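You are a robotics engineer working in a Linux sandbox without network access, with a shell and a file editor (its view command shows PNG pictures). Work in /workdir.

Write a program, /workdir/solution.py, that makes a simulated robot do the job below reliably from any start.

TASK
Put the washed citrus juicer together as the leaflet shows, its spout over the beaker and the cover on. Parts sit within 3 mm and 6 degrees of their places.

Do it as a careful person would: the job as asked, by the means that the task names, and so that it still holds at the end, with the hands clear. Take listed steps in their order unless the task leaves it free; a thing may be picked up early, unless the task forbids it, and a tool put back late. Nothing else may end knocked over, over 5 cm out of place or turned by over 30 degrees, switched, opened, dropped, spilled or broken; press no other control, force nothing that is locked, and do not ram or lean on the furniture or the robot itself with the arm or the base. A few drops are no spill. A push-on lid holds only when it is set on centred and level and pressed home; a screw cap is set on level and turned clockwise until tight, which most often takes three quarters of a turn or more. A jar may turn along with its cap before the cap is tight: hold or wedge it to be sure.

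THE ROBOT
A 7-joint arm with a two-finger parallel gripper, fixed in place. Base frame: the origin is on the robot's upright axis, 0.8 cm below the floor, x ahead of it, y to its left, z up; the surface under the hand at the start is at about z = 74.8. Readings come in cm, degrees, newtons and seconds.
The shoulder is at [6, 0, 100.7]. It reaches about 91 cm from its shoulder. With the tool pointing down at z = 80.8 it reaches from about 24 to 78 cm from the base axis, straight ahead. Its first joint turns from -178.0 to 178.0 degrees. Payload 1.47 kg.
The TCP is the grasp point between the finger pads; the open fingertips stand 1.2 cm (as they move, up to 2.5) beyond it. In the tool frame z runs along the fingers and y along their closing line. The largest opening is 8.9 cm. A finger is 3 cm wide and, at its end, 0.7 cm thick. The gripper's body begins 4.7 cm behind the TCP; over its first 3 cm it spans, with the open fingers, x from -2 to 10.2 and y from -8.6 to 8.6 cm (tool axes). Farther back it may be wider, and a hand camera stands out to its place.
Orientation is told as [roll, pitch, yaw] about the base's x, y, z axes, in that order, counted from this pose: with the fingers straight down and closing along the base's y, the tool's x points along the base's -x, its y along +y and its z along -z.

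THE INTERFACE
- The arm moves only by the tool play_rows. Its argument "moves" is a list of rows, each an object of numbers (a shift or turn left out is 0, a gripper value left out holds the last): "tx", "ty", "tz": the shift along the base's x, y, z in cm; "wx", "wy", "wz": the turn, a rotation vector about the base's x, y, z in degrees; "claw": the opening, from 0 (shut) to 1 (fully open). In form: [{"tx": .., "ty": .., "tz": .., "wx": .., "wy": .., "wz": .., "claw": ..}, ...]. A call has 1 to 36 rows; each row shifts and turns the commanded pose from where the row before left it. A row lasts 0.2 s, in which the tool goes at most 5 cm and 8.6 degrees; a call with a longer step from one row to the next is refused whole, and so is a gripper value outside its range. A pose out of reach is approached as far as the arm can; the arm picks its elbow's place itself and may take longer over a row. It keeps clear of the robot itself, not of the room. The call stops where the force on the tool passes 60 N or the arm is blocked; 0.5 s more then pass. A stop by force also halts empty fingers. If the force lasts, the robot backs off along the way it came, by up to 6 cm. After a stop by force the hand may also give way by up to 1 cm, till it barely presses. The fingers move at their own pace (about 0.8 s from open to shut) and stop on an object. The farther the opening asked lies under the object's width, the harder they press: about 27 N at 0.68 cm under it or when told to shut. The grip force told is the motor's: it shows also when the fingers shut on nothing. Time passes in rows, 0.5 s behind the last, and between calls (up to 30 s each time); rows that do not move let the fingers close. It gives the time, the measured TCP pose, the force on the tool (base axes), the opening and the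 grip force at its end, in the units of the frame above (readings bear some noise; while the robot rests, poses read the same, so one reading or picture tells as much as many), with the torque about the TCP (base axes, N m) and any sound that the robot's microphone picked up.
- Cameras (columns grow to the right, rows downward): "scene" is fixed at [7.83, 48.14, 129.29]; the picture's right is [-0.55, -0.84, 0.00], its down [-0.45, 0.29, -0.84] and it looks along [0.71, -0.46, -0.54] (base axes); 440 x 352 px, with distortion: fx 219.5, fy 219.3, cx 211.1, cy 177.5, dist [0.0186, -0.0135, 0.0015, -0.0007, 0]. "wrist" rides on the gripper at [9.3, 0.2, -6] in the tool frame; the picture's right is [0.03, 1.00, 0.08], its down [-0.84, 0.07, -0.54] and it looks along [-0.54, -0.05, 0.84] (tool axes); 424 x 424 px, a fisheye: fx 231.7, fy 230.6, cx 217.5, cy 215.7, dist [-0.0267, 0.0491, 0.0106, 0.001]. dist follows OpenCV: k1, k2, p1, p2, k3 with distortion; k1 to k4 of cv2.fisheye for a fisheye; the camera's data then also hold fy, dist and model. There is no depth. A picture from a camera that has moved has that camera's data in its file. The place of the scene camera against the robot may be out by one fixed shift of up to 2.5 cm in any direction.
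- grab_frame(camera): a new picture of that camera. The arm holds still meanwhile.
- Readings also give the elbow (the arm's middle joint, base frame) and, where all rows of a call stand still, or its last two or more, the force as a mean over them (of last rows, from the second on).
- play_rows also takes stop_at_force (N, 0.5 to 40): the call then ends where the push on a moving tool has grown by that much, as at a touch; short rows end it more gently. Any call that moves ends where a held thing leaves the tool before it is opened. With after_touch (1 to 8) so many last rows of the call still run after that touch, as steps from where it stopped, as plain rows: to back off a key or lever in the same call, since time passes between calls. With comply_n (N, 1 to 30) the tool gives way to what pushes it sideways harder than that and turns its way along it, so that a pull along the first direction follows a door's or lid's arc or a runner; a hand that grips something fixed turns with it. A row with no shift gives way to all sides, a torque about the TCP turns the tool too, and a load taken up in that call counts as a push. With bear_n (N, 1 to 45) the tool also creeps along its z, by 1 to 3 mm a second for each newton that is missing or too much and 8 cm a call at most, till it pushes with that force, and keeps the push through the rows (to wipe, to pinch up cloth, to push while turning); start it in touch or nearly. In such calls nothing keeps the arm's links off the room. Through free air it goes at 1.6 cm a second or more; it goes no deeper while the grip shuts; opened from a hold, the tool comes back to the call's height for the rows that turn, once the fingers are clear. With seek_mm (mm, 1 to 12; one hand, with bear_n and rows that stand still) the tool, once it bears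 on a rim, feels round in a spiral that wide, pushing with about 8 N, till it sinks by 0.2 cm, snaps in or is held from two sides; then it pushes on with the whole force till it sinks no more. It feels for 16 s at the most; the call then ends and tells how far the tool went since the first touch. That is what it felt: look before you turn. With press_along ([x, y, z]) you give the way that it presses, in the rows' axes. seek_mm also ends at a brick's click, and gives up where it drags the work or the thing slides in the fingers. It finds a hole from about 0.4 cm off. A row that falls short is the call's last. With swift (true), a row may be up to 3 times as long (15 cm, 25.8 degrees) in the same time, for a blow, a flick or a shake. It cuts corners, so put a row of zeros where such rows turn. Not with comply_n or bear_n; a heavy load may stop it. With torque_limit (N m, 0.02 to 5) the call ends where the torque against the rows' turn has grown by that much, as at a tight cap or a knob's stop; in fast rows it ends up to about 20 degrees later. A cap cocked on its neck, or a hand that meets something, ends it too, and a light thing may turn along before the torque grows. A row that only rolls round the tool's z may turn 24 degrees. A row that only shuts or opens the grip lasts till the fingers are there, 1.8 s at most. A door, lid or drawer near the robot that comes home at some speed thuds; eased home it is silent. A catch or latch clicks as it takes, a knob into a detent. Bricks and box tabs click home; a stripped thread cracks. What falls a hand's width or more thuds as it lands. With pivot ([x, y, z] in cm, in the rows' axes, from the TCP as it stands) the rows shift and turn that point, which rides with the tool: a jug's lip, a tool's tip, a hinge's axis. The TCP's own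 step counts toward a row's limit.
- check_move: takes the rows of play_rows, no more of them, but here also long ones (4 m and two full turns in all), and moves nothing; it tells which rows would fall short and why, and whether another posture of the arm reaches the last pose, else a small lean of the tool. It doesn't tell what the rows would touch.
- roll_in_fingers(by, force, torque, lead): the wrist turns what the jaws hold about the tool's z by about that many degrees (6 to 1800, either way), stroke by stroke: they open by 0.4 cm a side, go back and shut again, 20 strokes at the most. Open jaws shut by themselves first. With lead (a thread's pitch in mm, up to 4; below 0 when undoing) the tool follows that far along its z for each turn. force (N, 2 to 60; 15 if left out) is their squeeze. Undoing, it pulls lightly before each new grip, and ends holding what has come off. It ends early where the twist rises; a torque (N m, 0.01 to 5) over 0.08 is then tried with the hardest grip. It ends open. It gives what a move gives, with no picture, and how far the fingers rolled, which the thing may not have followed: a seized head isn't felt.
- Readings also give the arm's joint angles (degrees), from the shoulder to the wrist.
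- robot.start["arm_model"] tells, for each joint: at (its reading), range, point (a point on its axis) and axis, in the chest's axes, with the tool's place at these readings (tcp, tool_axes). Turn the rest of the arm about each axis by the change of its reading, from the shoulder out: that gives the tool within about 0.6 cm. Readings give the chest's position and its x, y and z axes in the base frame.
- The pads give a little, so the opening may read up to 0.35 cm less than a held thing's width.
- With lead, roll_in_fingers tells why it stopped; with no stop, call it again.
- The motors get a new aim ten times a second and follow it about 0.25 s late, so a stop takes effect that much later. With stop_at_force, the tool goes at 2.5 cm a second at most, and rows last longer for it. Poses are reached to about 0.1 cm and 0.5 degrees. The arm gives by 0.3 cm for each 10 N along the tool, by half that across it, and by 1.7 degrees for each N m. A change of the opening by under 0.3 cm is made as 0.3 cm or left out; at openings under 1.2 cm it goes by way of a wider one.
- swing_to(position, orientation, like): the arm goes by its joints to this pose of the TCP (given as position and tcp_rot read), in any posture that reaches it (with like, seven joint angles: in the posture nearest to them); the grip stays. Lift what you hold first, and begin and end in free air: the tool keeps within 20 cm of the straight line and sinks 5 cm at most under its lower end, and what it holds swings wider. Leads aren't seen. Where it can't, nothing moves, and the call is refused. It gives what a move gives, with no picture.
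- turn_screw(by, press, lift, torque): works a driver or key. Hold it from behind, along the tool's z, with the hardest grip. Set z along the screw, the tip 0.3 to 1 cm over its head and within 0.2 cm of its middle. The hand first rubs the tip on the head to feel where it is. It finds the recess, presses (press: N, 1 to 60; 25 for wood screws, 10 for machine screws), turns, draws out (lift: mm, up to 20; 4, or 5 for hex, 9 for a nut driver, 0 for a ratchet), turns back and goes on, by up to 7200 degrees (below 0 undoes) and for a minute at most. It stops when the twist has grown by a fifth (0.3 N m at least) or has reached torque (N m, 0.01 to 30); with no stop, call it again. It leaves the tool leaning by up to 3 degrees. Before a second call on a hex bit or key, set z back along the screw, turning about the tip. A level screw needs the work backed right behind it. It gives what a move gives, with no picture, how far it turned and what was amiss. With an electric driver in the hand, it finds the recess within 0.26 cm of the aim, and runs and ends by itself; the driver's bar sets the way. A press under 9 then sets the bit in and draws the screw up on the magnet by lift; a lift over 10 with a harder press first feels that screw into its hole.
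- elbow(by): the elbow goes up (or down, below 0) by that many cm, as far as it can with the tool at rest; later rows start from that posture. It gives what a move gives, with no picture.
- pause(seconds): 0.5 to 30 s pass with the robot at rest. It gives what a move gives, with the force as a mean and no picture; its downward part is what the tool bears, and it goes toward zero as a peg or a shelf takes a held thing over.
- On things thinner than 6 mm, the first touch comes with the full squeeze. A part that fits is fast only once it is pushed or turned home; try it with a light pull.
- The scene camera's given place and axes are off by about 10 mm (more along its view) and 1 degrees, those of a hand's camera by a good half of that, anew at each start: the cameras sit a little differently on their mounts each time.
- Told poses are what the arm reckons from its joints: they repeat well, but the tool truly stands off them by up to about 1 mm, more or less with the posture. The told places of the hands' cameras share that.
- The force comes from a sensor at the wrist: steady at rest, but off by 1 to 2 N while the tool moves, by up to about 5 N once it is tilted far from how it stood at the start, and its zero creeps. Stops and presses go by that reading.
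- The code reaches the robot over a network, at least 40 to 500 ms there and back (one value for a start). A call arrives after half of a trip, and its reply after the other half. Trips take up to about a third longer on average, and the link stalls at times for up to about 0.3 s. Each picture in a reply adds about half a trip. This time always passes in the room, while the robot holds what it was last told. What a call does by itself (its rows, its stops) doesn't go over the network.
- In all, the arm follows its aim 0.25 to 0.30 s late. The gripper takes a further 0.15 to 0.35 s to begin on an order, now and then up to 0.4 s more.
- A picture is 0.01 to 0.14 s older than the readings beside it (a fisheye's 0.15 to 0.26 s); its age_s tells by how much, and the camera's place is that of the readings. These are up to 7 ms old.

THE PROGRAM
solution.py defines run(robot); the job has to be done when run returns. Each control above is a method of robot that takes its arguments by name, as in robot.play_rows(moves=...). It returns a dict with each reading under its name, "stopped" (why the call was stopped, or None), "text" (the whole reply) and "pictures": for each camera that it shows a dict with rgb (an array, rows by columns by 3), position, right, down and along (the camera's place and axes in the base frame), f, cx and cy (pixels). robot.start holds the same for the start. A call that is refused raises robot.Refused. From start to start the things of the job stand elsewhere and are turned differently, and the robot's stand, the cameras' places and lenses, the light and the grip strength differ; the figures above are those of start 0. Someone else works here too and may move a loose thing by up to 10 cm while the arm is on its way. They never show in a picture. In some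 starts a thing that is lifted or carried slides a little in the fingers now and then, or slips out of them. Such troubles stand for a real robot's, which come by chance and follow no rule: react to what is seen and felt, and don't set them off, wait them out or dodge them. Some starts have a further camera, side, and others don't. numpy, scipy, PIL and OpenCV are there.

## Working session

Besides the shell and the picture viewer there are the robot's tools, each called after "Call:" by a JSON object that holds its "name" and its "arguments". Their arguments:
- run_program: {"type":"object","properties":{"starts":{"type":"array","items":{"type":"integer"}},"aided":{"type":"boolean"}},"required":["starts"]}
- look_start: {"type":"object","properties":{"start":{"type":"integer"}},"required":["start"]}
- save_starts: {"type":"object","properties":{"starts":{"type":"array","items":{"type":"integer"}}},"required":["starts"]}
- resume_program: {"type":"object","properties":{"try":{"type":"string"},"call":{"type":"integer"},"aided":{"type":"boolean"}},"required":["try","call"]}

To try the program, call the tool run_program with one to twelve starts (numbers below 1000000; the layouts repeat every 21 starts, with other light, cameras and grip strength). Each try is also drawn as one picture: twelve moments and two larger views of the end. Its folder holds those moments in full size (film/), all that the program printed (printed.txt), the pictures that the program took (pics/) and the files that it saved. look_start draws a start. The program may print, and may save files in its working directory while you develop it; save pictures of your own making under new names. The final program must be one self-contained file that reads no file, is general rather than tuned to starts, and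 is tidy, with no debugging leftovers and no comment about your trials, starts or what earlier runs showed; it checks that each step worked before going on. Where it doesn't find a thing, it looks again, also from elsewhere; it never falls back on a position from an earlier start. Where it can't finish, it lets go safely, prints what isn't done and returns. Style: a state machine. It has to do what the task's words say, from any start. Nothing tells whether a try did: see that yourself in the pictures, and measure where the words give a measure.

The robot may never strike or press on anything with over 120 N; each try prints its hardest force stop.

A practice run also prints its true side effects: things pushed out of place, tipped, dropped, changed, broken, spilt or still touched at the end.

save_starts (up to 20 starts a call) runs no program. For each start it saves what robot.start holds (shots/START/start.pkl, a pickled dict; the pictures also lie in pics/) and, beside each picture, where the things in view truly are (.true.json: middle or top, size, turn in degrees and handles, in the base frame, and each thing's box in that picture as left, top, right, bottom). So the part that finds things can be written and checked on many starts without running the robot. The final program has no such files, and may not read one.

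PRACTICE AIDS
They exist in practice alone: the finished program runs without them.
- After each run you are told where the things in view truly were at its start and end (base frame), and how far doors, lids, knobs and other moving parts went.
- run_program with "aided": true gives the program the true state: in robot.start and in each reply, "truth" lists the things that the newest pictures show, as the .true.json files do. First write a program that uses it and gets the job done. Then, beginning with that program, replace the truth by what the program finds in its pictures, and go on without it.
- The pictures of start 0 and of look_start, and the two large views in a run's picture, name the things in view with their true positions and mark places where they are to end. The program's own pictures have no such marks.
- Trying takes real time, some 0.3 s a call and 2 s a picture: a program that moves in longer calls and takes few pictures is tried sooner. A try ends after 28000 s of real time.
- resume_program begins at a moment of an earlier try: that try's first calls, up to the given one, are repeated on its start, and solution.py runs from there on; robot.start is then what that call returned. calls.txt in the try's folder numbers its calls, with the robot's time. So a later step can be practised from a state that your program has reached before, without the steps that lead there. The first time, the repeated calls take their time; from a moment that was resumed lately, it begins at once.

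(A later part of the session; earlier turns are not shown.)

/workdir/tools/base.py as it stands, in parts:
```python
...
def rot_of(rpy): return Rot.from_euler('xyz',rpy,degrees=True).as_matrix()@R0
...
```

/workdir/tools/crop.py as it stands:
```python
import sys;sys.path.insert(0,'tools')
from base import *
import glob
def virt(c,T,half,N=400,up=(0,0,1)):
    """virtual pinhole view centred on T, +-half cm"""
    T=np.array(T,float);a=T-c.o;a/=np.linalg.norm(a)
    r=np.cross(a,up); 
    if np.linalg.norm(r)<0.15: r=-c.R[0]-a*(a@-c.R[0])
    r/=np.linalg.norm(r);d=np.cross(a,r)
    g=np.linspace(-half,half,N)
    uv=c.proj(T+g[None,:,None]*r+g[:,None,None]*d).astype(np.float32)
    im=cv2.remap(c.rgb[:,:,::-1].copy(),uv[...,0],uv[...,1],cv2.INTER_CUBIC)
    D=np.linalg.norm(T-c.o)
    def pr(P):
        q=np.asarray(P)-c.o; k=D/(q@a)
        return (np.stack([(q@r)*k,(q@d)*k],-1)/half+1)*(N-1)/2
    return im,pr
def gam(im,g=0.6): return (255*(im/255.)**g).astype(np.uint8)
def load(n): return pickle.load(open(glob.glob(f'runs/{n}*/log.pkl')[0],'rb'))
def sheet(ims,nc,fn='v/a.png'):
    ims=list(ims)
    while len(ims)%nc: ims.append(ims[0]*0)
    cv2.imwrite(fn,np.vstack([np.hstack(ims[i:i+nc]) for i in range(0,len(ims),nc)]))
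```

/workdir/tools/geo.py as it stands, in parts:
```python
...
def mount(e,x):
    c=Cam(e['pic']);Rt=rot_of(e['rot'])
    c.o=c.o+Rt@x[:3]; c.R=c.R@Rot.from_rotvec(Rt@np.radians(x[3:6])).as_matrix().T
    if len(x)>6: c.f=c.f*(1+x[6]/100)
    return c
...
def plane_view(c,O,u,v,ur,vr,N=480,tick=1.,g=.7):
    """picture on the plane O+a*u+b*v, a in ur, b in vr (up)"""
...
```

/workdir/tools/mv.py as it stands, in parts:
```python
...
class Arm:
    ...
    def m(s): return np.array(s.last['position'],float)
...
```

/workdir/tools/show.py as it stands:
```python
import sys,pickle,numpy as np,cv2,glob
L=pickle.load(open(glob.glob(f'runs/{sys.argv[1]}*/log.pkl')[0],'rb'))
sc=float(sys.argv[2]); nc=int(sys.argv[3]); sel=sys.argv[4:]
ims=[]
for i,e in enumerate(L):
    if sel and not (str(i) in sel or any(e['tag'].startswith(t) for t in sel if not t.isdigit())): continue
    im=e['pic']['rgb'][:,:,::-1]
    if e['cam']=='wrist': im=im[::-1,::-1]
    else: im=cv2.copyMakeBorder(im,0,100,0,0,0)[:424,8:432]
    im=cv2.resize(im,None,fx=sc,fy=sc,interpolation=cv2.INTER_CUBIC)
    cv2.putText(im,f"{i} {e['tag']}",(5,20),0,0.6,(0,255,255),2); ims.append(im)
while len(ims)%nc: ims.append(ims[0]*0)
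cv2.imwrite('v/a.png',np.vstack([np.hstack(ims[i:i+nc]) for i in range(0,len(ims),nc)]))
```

```bash
cd /workdir; cut -c1-175 runs/011*/printed.txt | sed 's/ T \[[^]]*\]//; s/stopped in row/STOP/; s/: the force on.*//' | head -62
```

```text
drip pan t 10.7 [50.67, 21.15, 77.58] [0.1, 0.1, 130.8] F [-0.3, -0.2, 0.1] w 8.88 0.1  
grip t 12.0 [50.74, 21.08, 77.63] [0.1, 0.1, 130.8] F [-0.2, 0.1, 0.3] w 8.12 21.9  {'mean force': [-0.11, 0.02, 0.36]}
   truth drip pan [50.7, 21.0, 81.3] 131.0 0 [80.4, 82.2]
hover t 22.8 [37.45, -5.35, 78.78] [0.1, 0.1, 31.0] F [-0.3, -0.2, 0.0] w 8.12 22.0  
   truth drip pan [37.2, -5.4, 77.5] 31.0 0 [76.5, 78.4]
touch t 24.8 [37.57, -5.33, 78.58] [0.1, 0.0, 31.0] F [0.2, 0.1, 0.6] w 8.12 22.1 STOP 5
   base at 1.3102485739667604 target [37.49 -5.33 75.  ]
   truth drip pan [37.3, -5.4, 77.2] 31.0 0 [76.3, 78.1]
   truth drip pan [37.5, -5.4, 76.9] 31.0 4 [75.7, 78.1]
drip grid t 39.0 [52.52, 32.02, 79.01] [0.3, -0.1, 179.0] F [-0.1, -0.1, 0.2] w 8.88 0.1  
grip t 40.4 [52.51, 32.01, 78.99] [0.3, -0.1, 178.9] F [-0.1, 0.0, 0.5] w 6.68 0.1  {'mean force': [-0.05, -0.04, 0.26]}
   truth drip grid [51.1, 22.9, 76.8] -96.0 0 [75.4, 78.1]
hover t 51.3 [37.5, -5.33, 81.29] [-0.1, 0.1, 31.1] F [-0.1, 0.2, 0.3] w 6.68 0.0  
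   truth drip grid [51.1, 22.9, 76.8] -96.0 0 [75.4, 78.1]
touch t 55.6 [37.51, -5.33, 79.53] [0.0, 0.0, 31.0] F [-0.1, 0.0, 1.0] w 6.68 0.0 STOP 16
   base at 0.9004353770601397 target [37.49 -5.33 75.  ]
   truth drip grid [51.1, 22.9, 76.8] -96.0 0 [75.4, 78.1]
   truth drip grid [51.1, 22.9, 76.8] -96.0 0 [75.4, 78.1]
juice beaker t 74.8 [67.38, -26.38, 81.55] [0.3, 0.0, -90.2] F [-0.3, -0.2, 0.3] w 7.47 0.1  
grip t 76.9 [67.39, -26.38, 81.56] [0.3, 0.0, -90.2] F [-0.2, 0.0, 0.3] w 5.49 22.1  {'mean force': [-0.04, -0.22, 0.23]}
   truth juice beaker [67.3, -26.3, 83.5] -90.0 0 [80.4, 86.6]
UNEXPECTED t 80.4 [67.22, -26.31, 103.17] [0.3, 0.0, -90.1] F [-0.2, -0.4, -0.3] w 5.49 22.3  {'out of reach, approached as far as the arm can': 'row 5 (
hover t 91.1 [37.51, -5.37, 85.23] [-0.2, 0.0, 31.2] F [-0.2, -0.3, -0.4] w 5.49 21.9  
   truth juice beaker [37.5, -5.2, 82.2] 31.0 0 [79.1, 85.2]
touch t 96.9 [37.55, -5.36, 82.29] [-0.2, 0.0, 31.1] F [0.0, -0.6, 0.4] w 5.49 22.0 STOP 24
   base at 1.0489961417536664 target [37.49 -5.33 75.  ]
   truth juice beaker [37.6, -5.3, 79.2] 31.0 0 [76.1, 82.3]
   truth juice beaker [37.5, -5.3, 79.2] 31.0 0 [76.1, 82.3]
drive shaft t 113.3 [54.42, -23.7, 83.48] [-0.1, -0.1, -124.0] F [-0.1, -0.4, 0.1] w 3.0 0.0  
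grip t 115.6 [54.42, -23.7, 83.46] [-0.1, -0.1, -124.0] F [-0.3, -0.3, 0.2] w 1.0 18.7  {'mean force': [-0.09, -0.39, 0.21]}
   truth drive shaft [54.3, -23.6, 84.0] -34.0 1 [80.4, 87.5]
hover t 126.6 [47.61, 0.72, 95.19] [-0.2, -0.1, 151.1] F [-0.3, -0.4, 0.1] w 1.0 19.1  
   truth drive shaft [47.5, 0.8, 90.7] -119.0 1 [87.1, 94.3]
touch t 130.9 [47.65, 0.72, 93.43] [0.0, -0.1, 151.1] F [-0.2, -0.1, 0.7] w 1.0 19.0 STOP 16
   base at 9.830642920264836 target [47.59  0.73 75.  ]
   truth drive shaft [47.5, 0.8, 88.9] -119.0 0 [85.4, 92.5]
   truth drive shaft [47.5, 0.7, 88.9] -119.0 0 [85.4, 92.5]
juice bowl t 144.7 [61.0, 25.9, 80.93] [0.0, 0.0, -77.1] F [-0.2, 0.1, 0.3] w 2.52 0.1  
grip t 146.3 [61.0, 25.92, 80.94] [0.0, 0.0, -77.0] F [-0.4, 0.3, 0.0] w 0.56 27.2  {'mean force': [-0.37, 0.09, 0.2]}
   truth juice bowl [66.4, 29.3, 82.9] -166.0 0 [80.3, 85.5]
hover t 159.4 [50.84, -4.71, 92.64] [0.0, 0.0, 31.3] F [-0.4, -0.2, -0.6] w 0.56 26.5  
   truth juice bowl [45.8, -0.4, 89.7] -58.0 0 [87.0, 92.3]
touch t 163.6 [50.92, -4.69, 90.93] [0.0, -0.1, 30.9] F [-0.6, -0.4, 0.7] w 0.56 26.8 STOP 16
   base at 9.89381856054472 target [47.59  0.73 75.  ]
   truth juice bowl [45.9, -0.3, 88.0] -58.0 0 [85.4, 90.5]
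   truth juice bowl [45.9, -0.3, 87.9] -58.0 0 [85.4, 90.5]
pulp strainer t 179.7 [52.4, -33.76, 78.93] [-0.1, 0.1, -135.0] F [-0.6, -0.4, 0.2] w 2.08 0.0  
grip t 181.2 [52.39, -33.74, 78.9] [-0.1, 0.1, -134.9] F [-0.5, -0.3, 0.1] w 0.6 27.0  {'mean force': [-0.41, -0.32, 0.16]}
   truth pulp strainer [56.4, -37.7, 81.3] -134.0 0 [80.3, 82.3]
hover t 193.6 [44.57, 5.76, 94.48] [0.0, 0.0, -149.0] F [-0.4, -0.3, 0.0] w 0.6 27.6  
   truth pulp strainer [47.4, 0.9, 91.9] -148.0 0 [90.9, 92.9]
touch t 196.1 [44.61, 5.77, 94.0] [0.0, 0.2, -148.9] F [-0.3, -0.4, -0.3] w 0.6 27.5 STOP 7
   base at 14.706382663108819 target [47.59  0.73 75.  ]
   truth pulp strainer [47.5, 0.9, 91.4] -148.0 0 [90.5, 92.4]
   truth pulp strainer [47.4, 0.9, 87.8] -148.0 0 [86.8, 88.8]
small reamer t 210.5 [59.81, -26.0, 78.07] [0.0, 0.0, 136.2] F [-0.3, -0.2, -0.2] w 5.01 0.0  
grip t 212.6 [59.81, -26.0, 78.11] [0.0, 0.0, 136.2] F [-0.2, 0.0, 0.2] w 3.76 16.8  {'mean force': [-0.27, -0.16, 0.16]}
   truth small reamer [59.8, -25.9, 82.2] 46.0 0 [80.4, 83.9]
hover t 222.9 [47.6, 0.71, 95.8] [-0.1, 0.0, 150.9] F [0.0, 0.0, 0.1] w 3.76 16.7  
   truth small reamer [47.5, 0.7, 94.8] 61.0 0 [93.0, 96.6]
touch t 228.3 [47.63, 0.68, 93.25] [-0.1, 0.0, 150.9] F [-0.1, -0.2, 0.4] w 3.76 16.9 STOP 22
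   base at 14.79542153957837 target [47.59  0.73 75.  ]
```

```bash
cd /workdir; python3 tools/show.py 011 0.9 5 1 2 4 5 11 12 21 22 24 26 27 28 29 32 37
```

```text
(no output)
```

View /workdir/v/a.png

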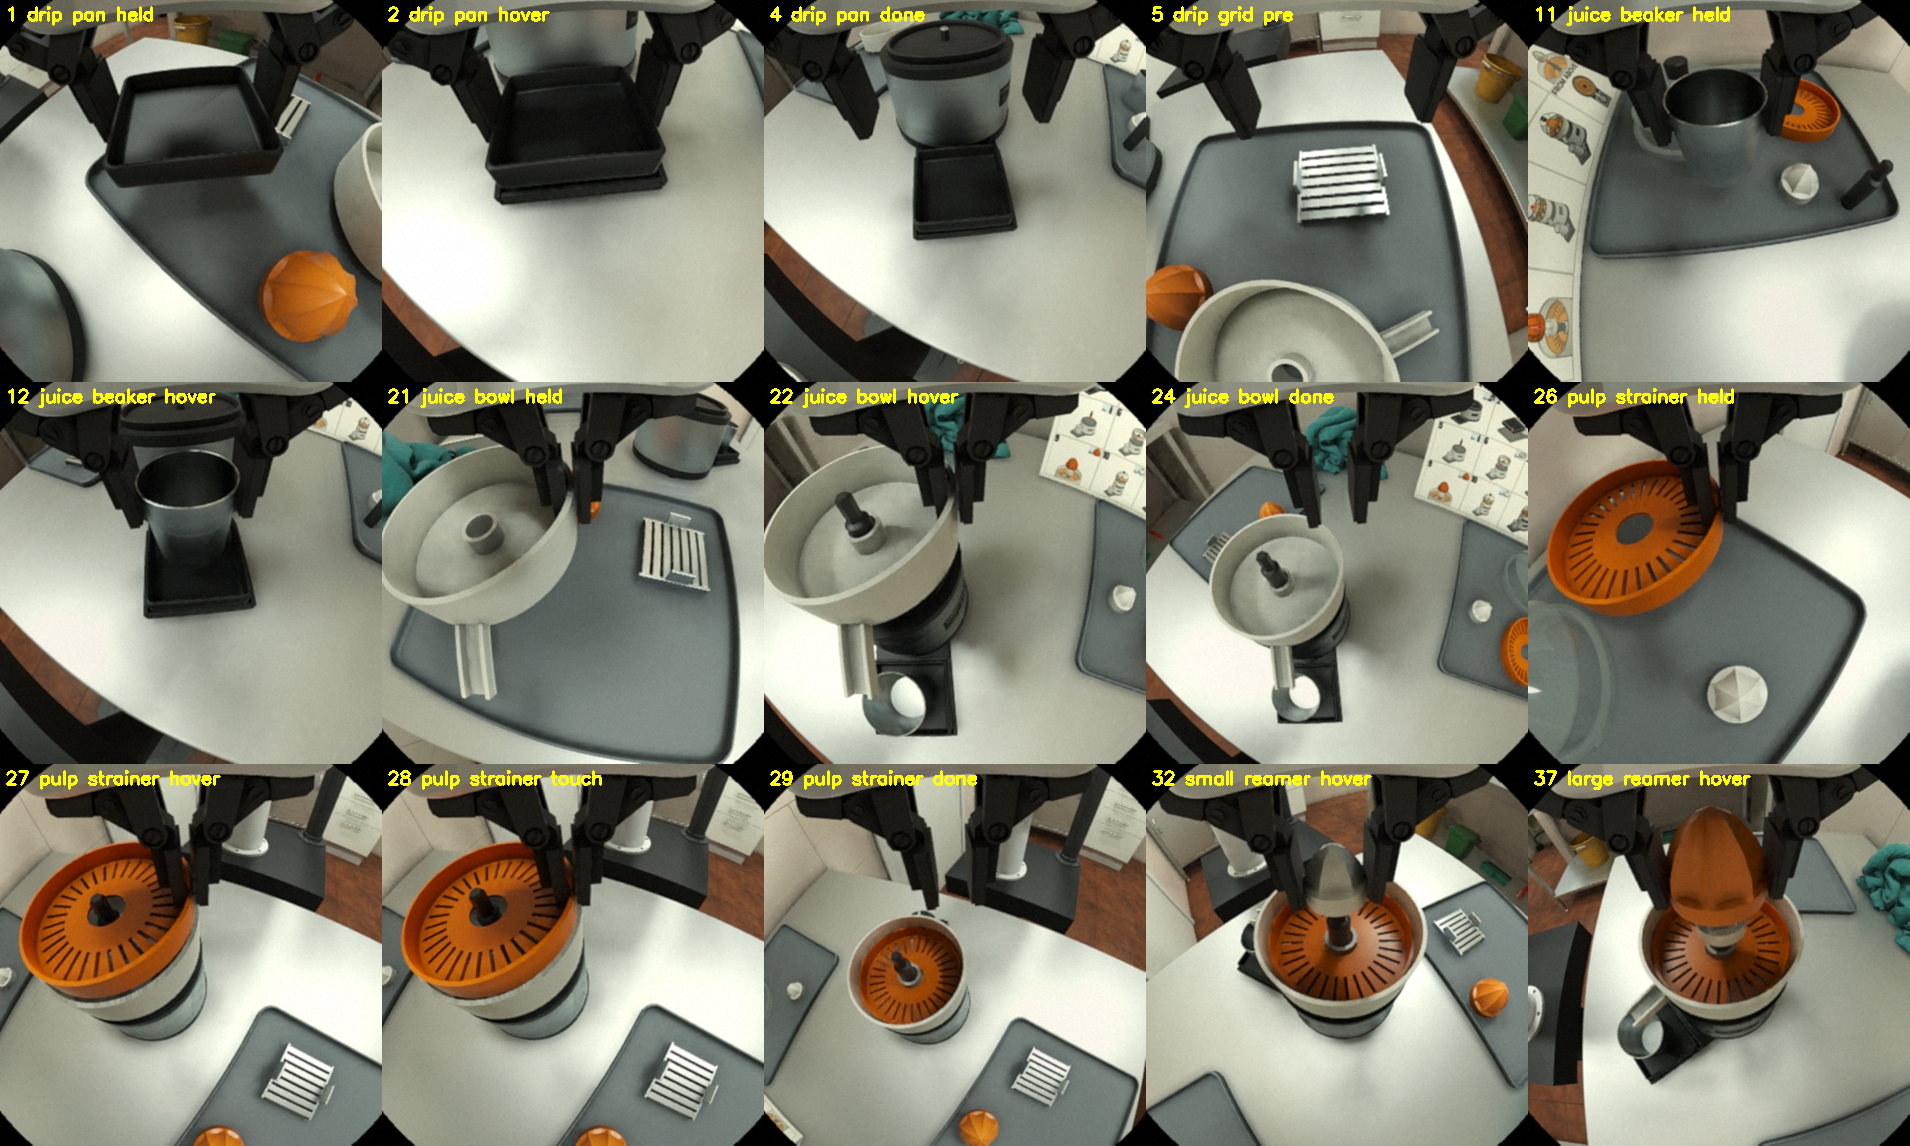

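Call:
{"name": "save_starts", "arguments": {"starts": [21,22,23,24,25,26,27,28,29,30,31,32,33,34,35,36,37,38,39,40]}}

```text
shots/21: start.pkl, pics/000_scene.true.json, pics/000_wrist.true.json
shots/22: start.pkl, pics/000_scene.true.json, pics/000_wrist.true.json
shots/23: start.pkl, pics/000_scene.true.json, pics/000_wrist.true.json
shots/24: start.pkl, pics/000_scene.true.json, pics/000_wrist.true.json
shots/25: start.pkl, pics/000_scene.true.json, pics/000_wrist.true.json
shots/26: start.pkl, pics/000_scene.true.json, pics/000_wrist.true.json
shots/27: start.pkl, pics/000_scene.true.json, pics/000_wrist.true.json
shots/28: start.pkl, pics/000_scene.true.json, pics/000_wrist.true.json
shots/29: start.pkl, pics/000_scene.true.json, pics/000_wrist.true.json
shots/30: start.pkl, pics/000_scene.true.json, pics/000_wrist.true.json
shots/31: start.pkl, pics/000_scene.true.json, pics/000_wrist.true.json
shots/32: start.pkl, pics/000_scene.true.json, pics/000_wrist.true.json
shots/33: start.pkl, pics/000_scene.true.json, pics/000_wrist.true.json
shots/34: start.pkl, pics/000_scene.true.json, pics/000_wrist.true.json
shots/35: start.pkl, pics/000_scene.true.json, pics/000_wrist.true.json, pics/000_side.true.json
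shots/36: start.pkl, pics/000_scene.true.json, pics/000_wrist.true.json, pics/000_side.true.json
shots/37: start.pkl, pics/000_scene.true.json, pics/000_wrist.true.json
shots/38: start.pkl, pics/000_scene.true.json, pics/000_wrist.true.json
shots/39: start.pkl, pics/000_scene.true.json, pics/000_wrist.true.json
shots/40: start.pkl, pics/000_scene.true.json, pics/000_wrist.true.json
```

```bash
cd /workdir; cat > tools/survey.py <<'E'
import json,pickle,numpy as np,cv2
for s in list(range(0,4))+list(range(21,41)):
    d=pickle.load(open(f'shots/{s}/start.pkl','rb'))
    T={}
    for c in d['pictures']:
        for t in json.load(open(f'shots/{s}/pics/000_{c}.true.json'))['things']: T[t['name']]=t
    w=d['pictures']['wrist'];m=T.get('juicer motor',dict(centre=0,yaw=0,size=[0,0],foot_top_z=[0]))
    print(s,list(d['pictures'])[2:],d['pictures']['scene']['position'].round(),(w['position']-d['position']).round(1),w['along'].round(2),m['centre'],m['yaw'],round(m['size'][1]/22.2,3),m['foot_top_z'][0],'tilt',max(t.get('tilt',0) for t in T.values()),'far',round(max(np.hypot(t['centre'][0]-6,t['centre'][1]) for n,t in T.items() if 'leaf' not in n and 'shirt' not in n)),len(T))
E
python3 tools/survey.py
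cat > tools/g3.py <<'E'
from geo import *
L5=load('005');x=pickle.load(open('v/x0.pkl','rb'))
e=L5[4];c=mount(e,x);Rt=rot_of(e['rot']);p=np.array(e['pos'])
c.rgb=np.mean([q['pic']['rgb'] for q in L5],0).astype(np.uint8)
ims=[gam(cv2.resize(c.rgb[250:400,a:a+150,::-1][::-1,::-1],(480,480),interpolation=cv2.INTER_CUBIC),.5) for a in(260,20)]
for s in (1,-1): ims.append(plane_view(c,p+Rt[:,0]*1.5,-Rt[:,1],-Rt[:,2],(-5*s-3.5,-5*s+3.5),(-2,5),tick=.5,g=.5))
L=load('008')
for i in (2,7): ims.append(gam(cv2.resize(L[i]['pic']['rgb'][0:200,105:305,::-1],(480,480),interpolation=cv2.INTER_CUBIC),.6))
for s in (1,-1): ims.append(plane_view(c,p+Rt[:,1]*4.44*s,Rt[:,0],-Rt[:,2],(-3.5,3.5),(-2,5),tick=.5,g=.5))
sheet(ims,4)
E
python3 tools/g3.py
```

```text
0 [] [  8.  48. 129.] [-9.4  0.2  6. ] [ 0.54 -0.05 -0.84] [47.5, 5.2, 80.4] -77.0 1.0 74.8 tilt 0 far 72 10
1 [] [  8.  64. 143.] [-8.5 -0.3  5.8] [ 0.49 -0.01 -0.87] [56.6, -2.2, 78.8] -76.0 1.0 73.2 tilt 0 far 74 11
2 [] [ 40.  47. 128.] [-8.3  0.3  5.8] [ 0.57 -0.04 -0.82] [63.1, -7.8, 80.4] 76.0 1.045 74.5 tilt 0 far 74 10
3 [] [ 41.  47. 129.] [-9.  -0.1  6. ] [ 0.45  0.01 -0.9 ] [43.7, -1.6, 80.9] -59.0 1.054 75.0 tilt 0 far 75 10
21 [] [  8.  48. 129.] [-9.1 -0.4  6. ] [ 0.51  0.01 -0.86] [47.5, 5.2, 80.4] -77.0 1.0 74.8 tilt 0 far 72 11
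22 [] [ 24.  63. 143.] [-8.6 -0.1  5.7] [ 0.46  0.04 -0.88] [56.6, -2.2, 78.8] -76.0 1.0 73.2 tilt 0 far 74 10
23 [] [ 42.  62. 145.] [-9.2  0.5  5.9] [ 0.48  0.04 -0.88] [63.1, -7.8, 80.4] 76.0 1.045 74.5 tilt 0 far 74 11
24 [] [ 42.  63. 145.] [-8.4 -0.1  5.7] [ 0.45 -0.01 -0.89] [43.7, -1.6, 80.9] -59.0 1.054 75.0 tilt 0 far 75 10
25 [] [  8.  63. 128.] [-8.7 -0.6  6.2] [ 0.54 -0.02 -0.84] [55.0, 5.8, 79.2] -143.0 0.995 73.7 tilt 0 far 71 11
26 [] [ 25.  63. 144.] [-8.9 -0.3  6.1] [ 0.47  0.03 -0.88] [52.7, 5.7, 79.0] 174.0 0.995 73.5 tilt 0 far 75 11
27 [] [ 40.  62. 128.] [-8.3 -0.4  5.6] [ 0.57  0.05 -0.82] [54.9, 1.4, 80.0] 45.0 1.027 74.3 tilt 0 far 77 10
28 [] [ 40.  47. 129.] [-8.8  0.5  6. ] [ 0.58 -0.06 -0.81] [49.0, -15.9, 80.2] 29.0 0.991 74.7 tilt 0 far 81 11
29 [] [  7.  63. 128.] [-9.5 -0.2  6.1] [ 0.57  0.06 -0.82] [56.4, 46.4, 80.3] 126.0 1.054 74.4 tilt 0 far 79 10
30 [] [  7.  48. 128.] [-8.8 -0.4  6.2] [ 0.59  0.06 -0.81] [62.4, 2.7, 79.8] 121.0 1.054 73.9 tilt 0 far 78 11
31 [] [  7.  63. 144.] [-9.6  0.4  6.3] [ 0.51 -0.   -0.86] [66.0, 2.9, 80.1] 11.0 1.009 74.4 tilt 0 far 76 11
32 [] [ 40.  47. 127.] [-9.  -0.7  6.2] [ 0.59 -0.06 -0.81] [55.0, -4.1, 78.7] -53.0 1.0 73.1 tilt 0 far 80 11
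33 [] [  7.  63. 128.] [-8.6 -0.   6. ] [ 0.56 -0.02 -0.83] [51.8, 44.4, 79.6] -19.0 1.018 73.9 tilt 0 far 78 10
34 [] [ 43.  63. 144.] [-8.7 -0.6  6. ] [ 0.44 -0.07 -0.9 ] [56.2, -8.3, 79.4] 78.0 1.09 73.3 tilt 0 far 80 11
35 ['side'] [ 42.  63. 144.] [-9.3 -0.2  6.2] [ 0.55 -0.06 -0.83] [63.9, 0.8, 80.1] 128.0 1.054 74.2 tilt 0 far 80 10
36 ['side'] [ 40.  63. 142.] [-9.5 -0.6  6.2] [ 0.54  0.05 -0.84] [39.6, 36.8, 78.6] -73.0 1.0 73.0 tilt 0 far 79 10
37 [] [  7.  62. 144.] [-8.3  0.2  5.7] [ 0.58 -0.03 -0.82] [67.0, 6.2, 79.4] 19.0 1.068 73.4 tilt 0 far 72 11
38 [] [  7.  62. 128.] [-9.2  0.   5.8] [ 0.52  0.03 -0.85] [63.6, -4.3, 79.2] -12.0 1.032 73.4 tilt 0 far 77 11
39 [] [  7.  62. 129.] [-8.8 -0.5  6.2] [ 0.53  0.03 -0.85] [54.8, -2.9, 80.0] 180.0 0.991 74.5 tilt 0 far 71 11
40 [] [ 42.  48. 144.] [-9.4  0.6  5.9] [ 0.45  0.   -0.89] [54.3, -5.1, 79.8] -48.0 1.054 73.9 tilt 0 far 74 11
```

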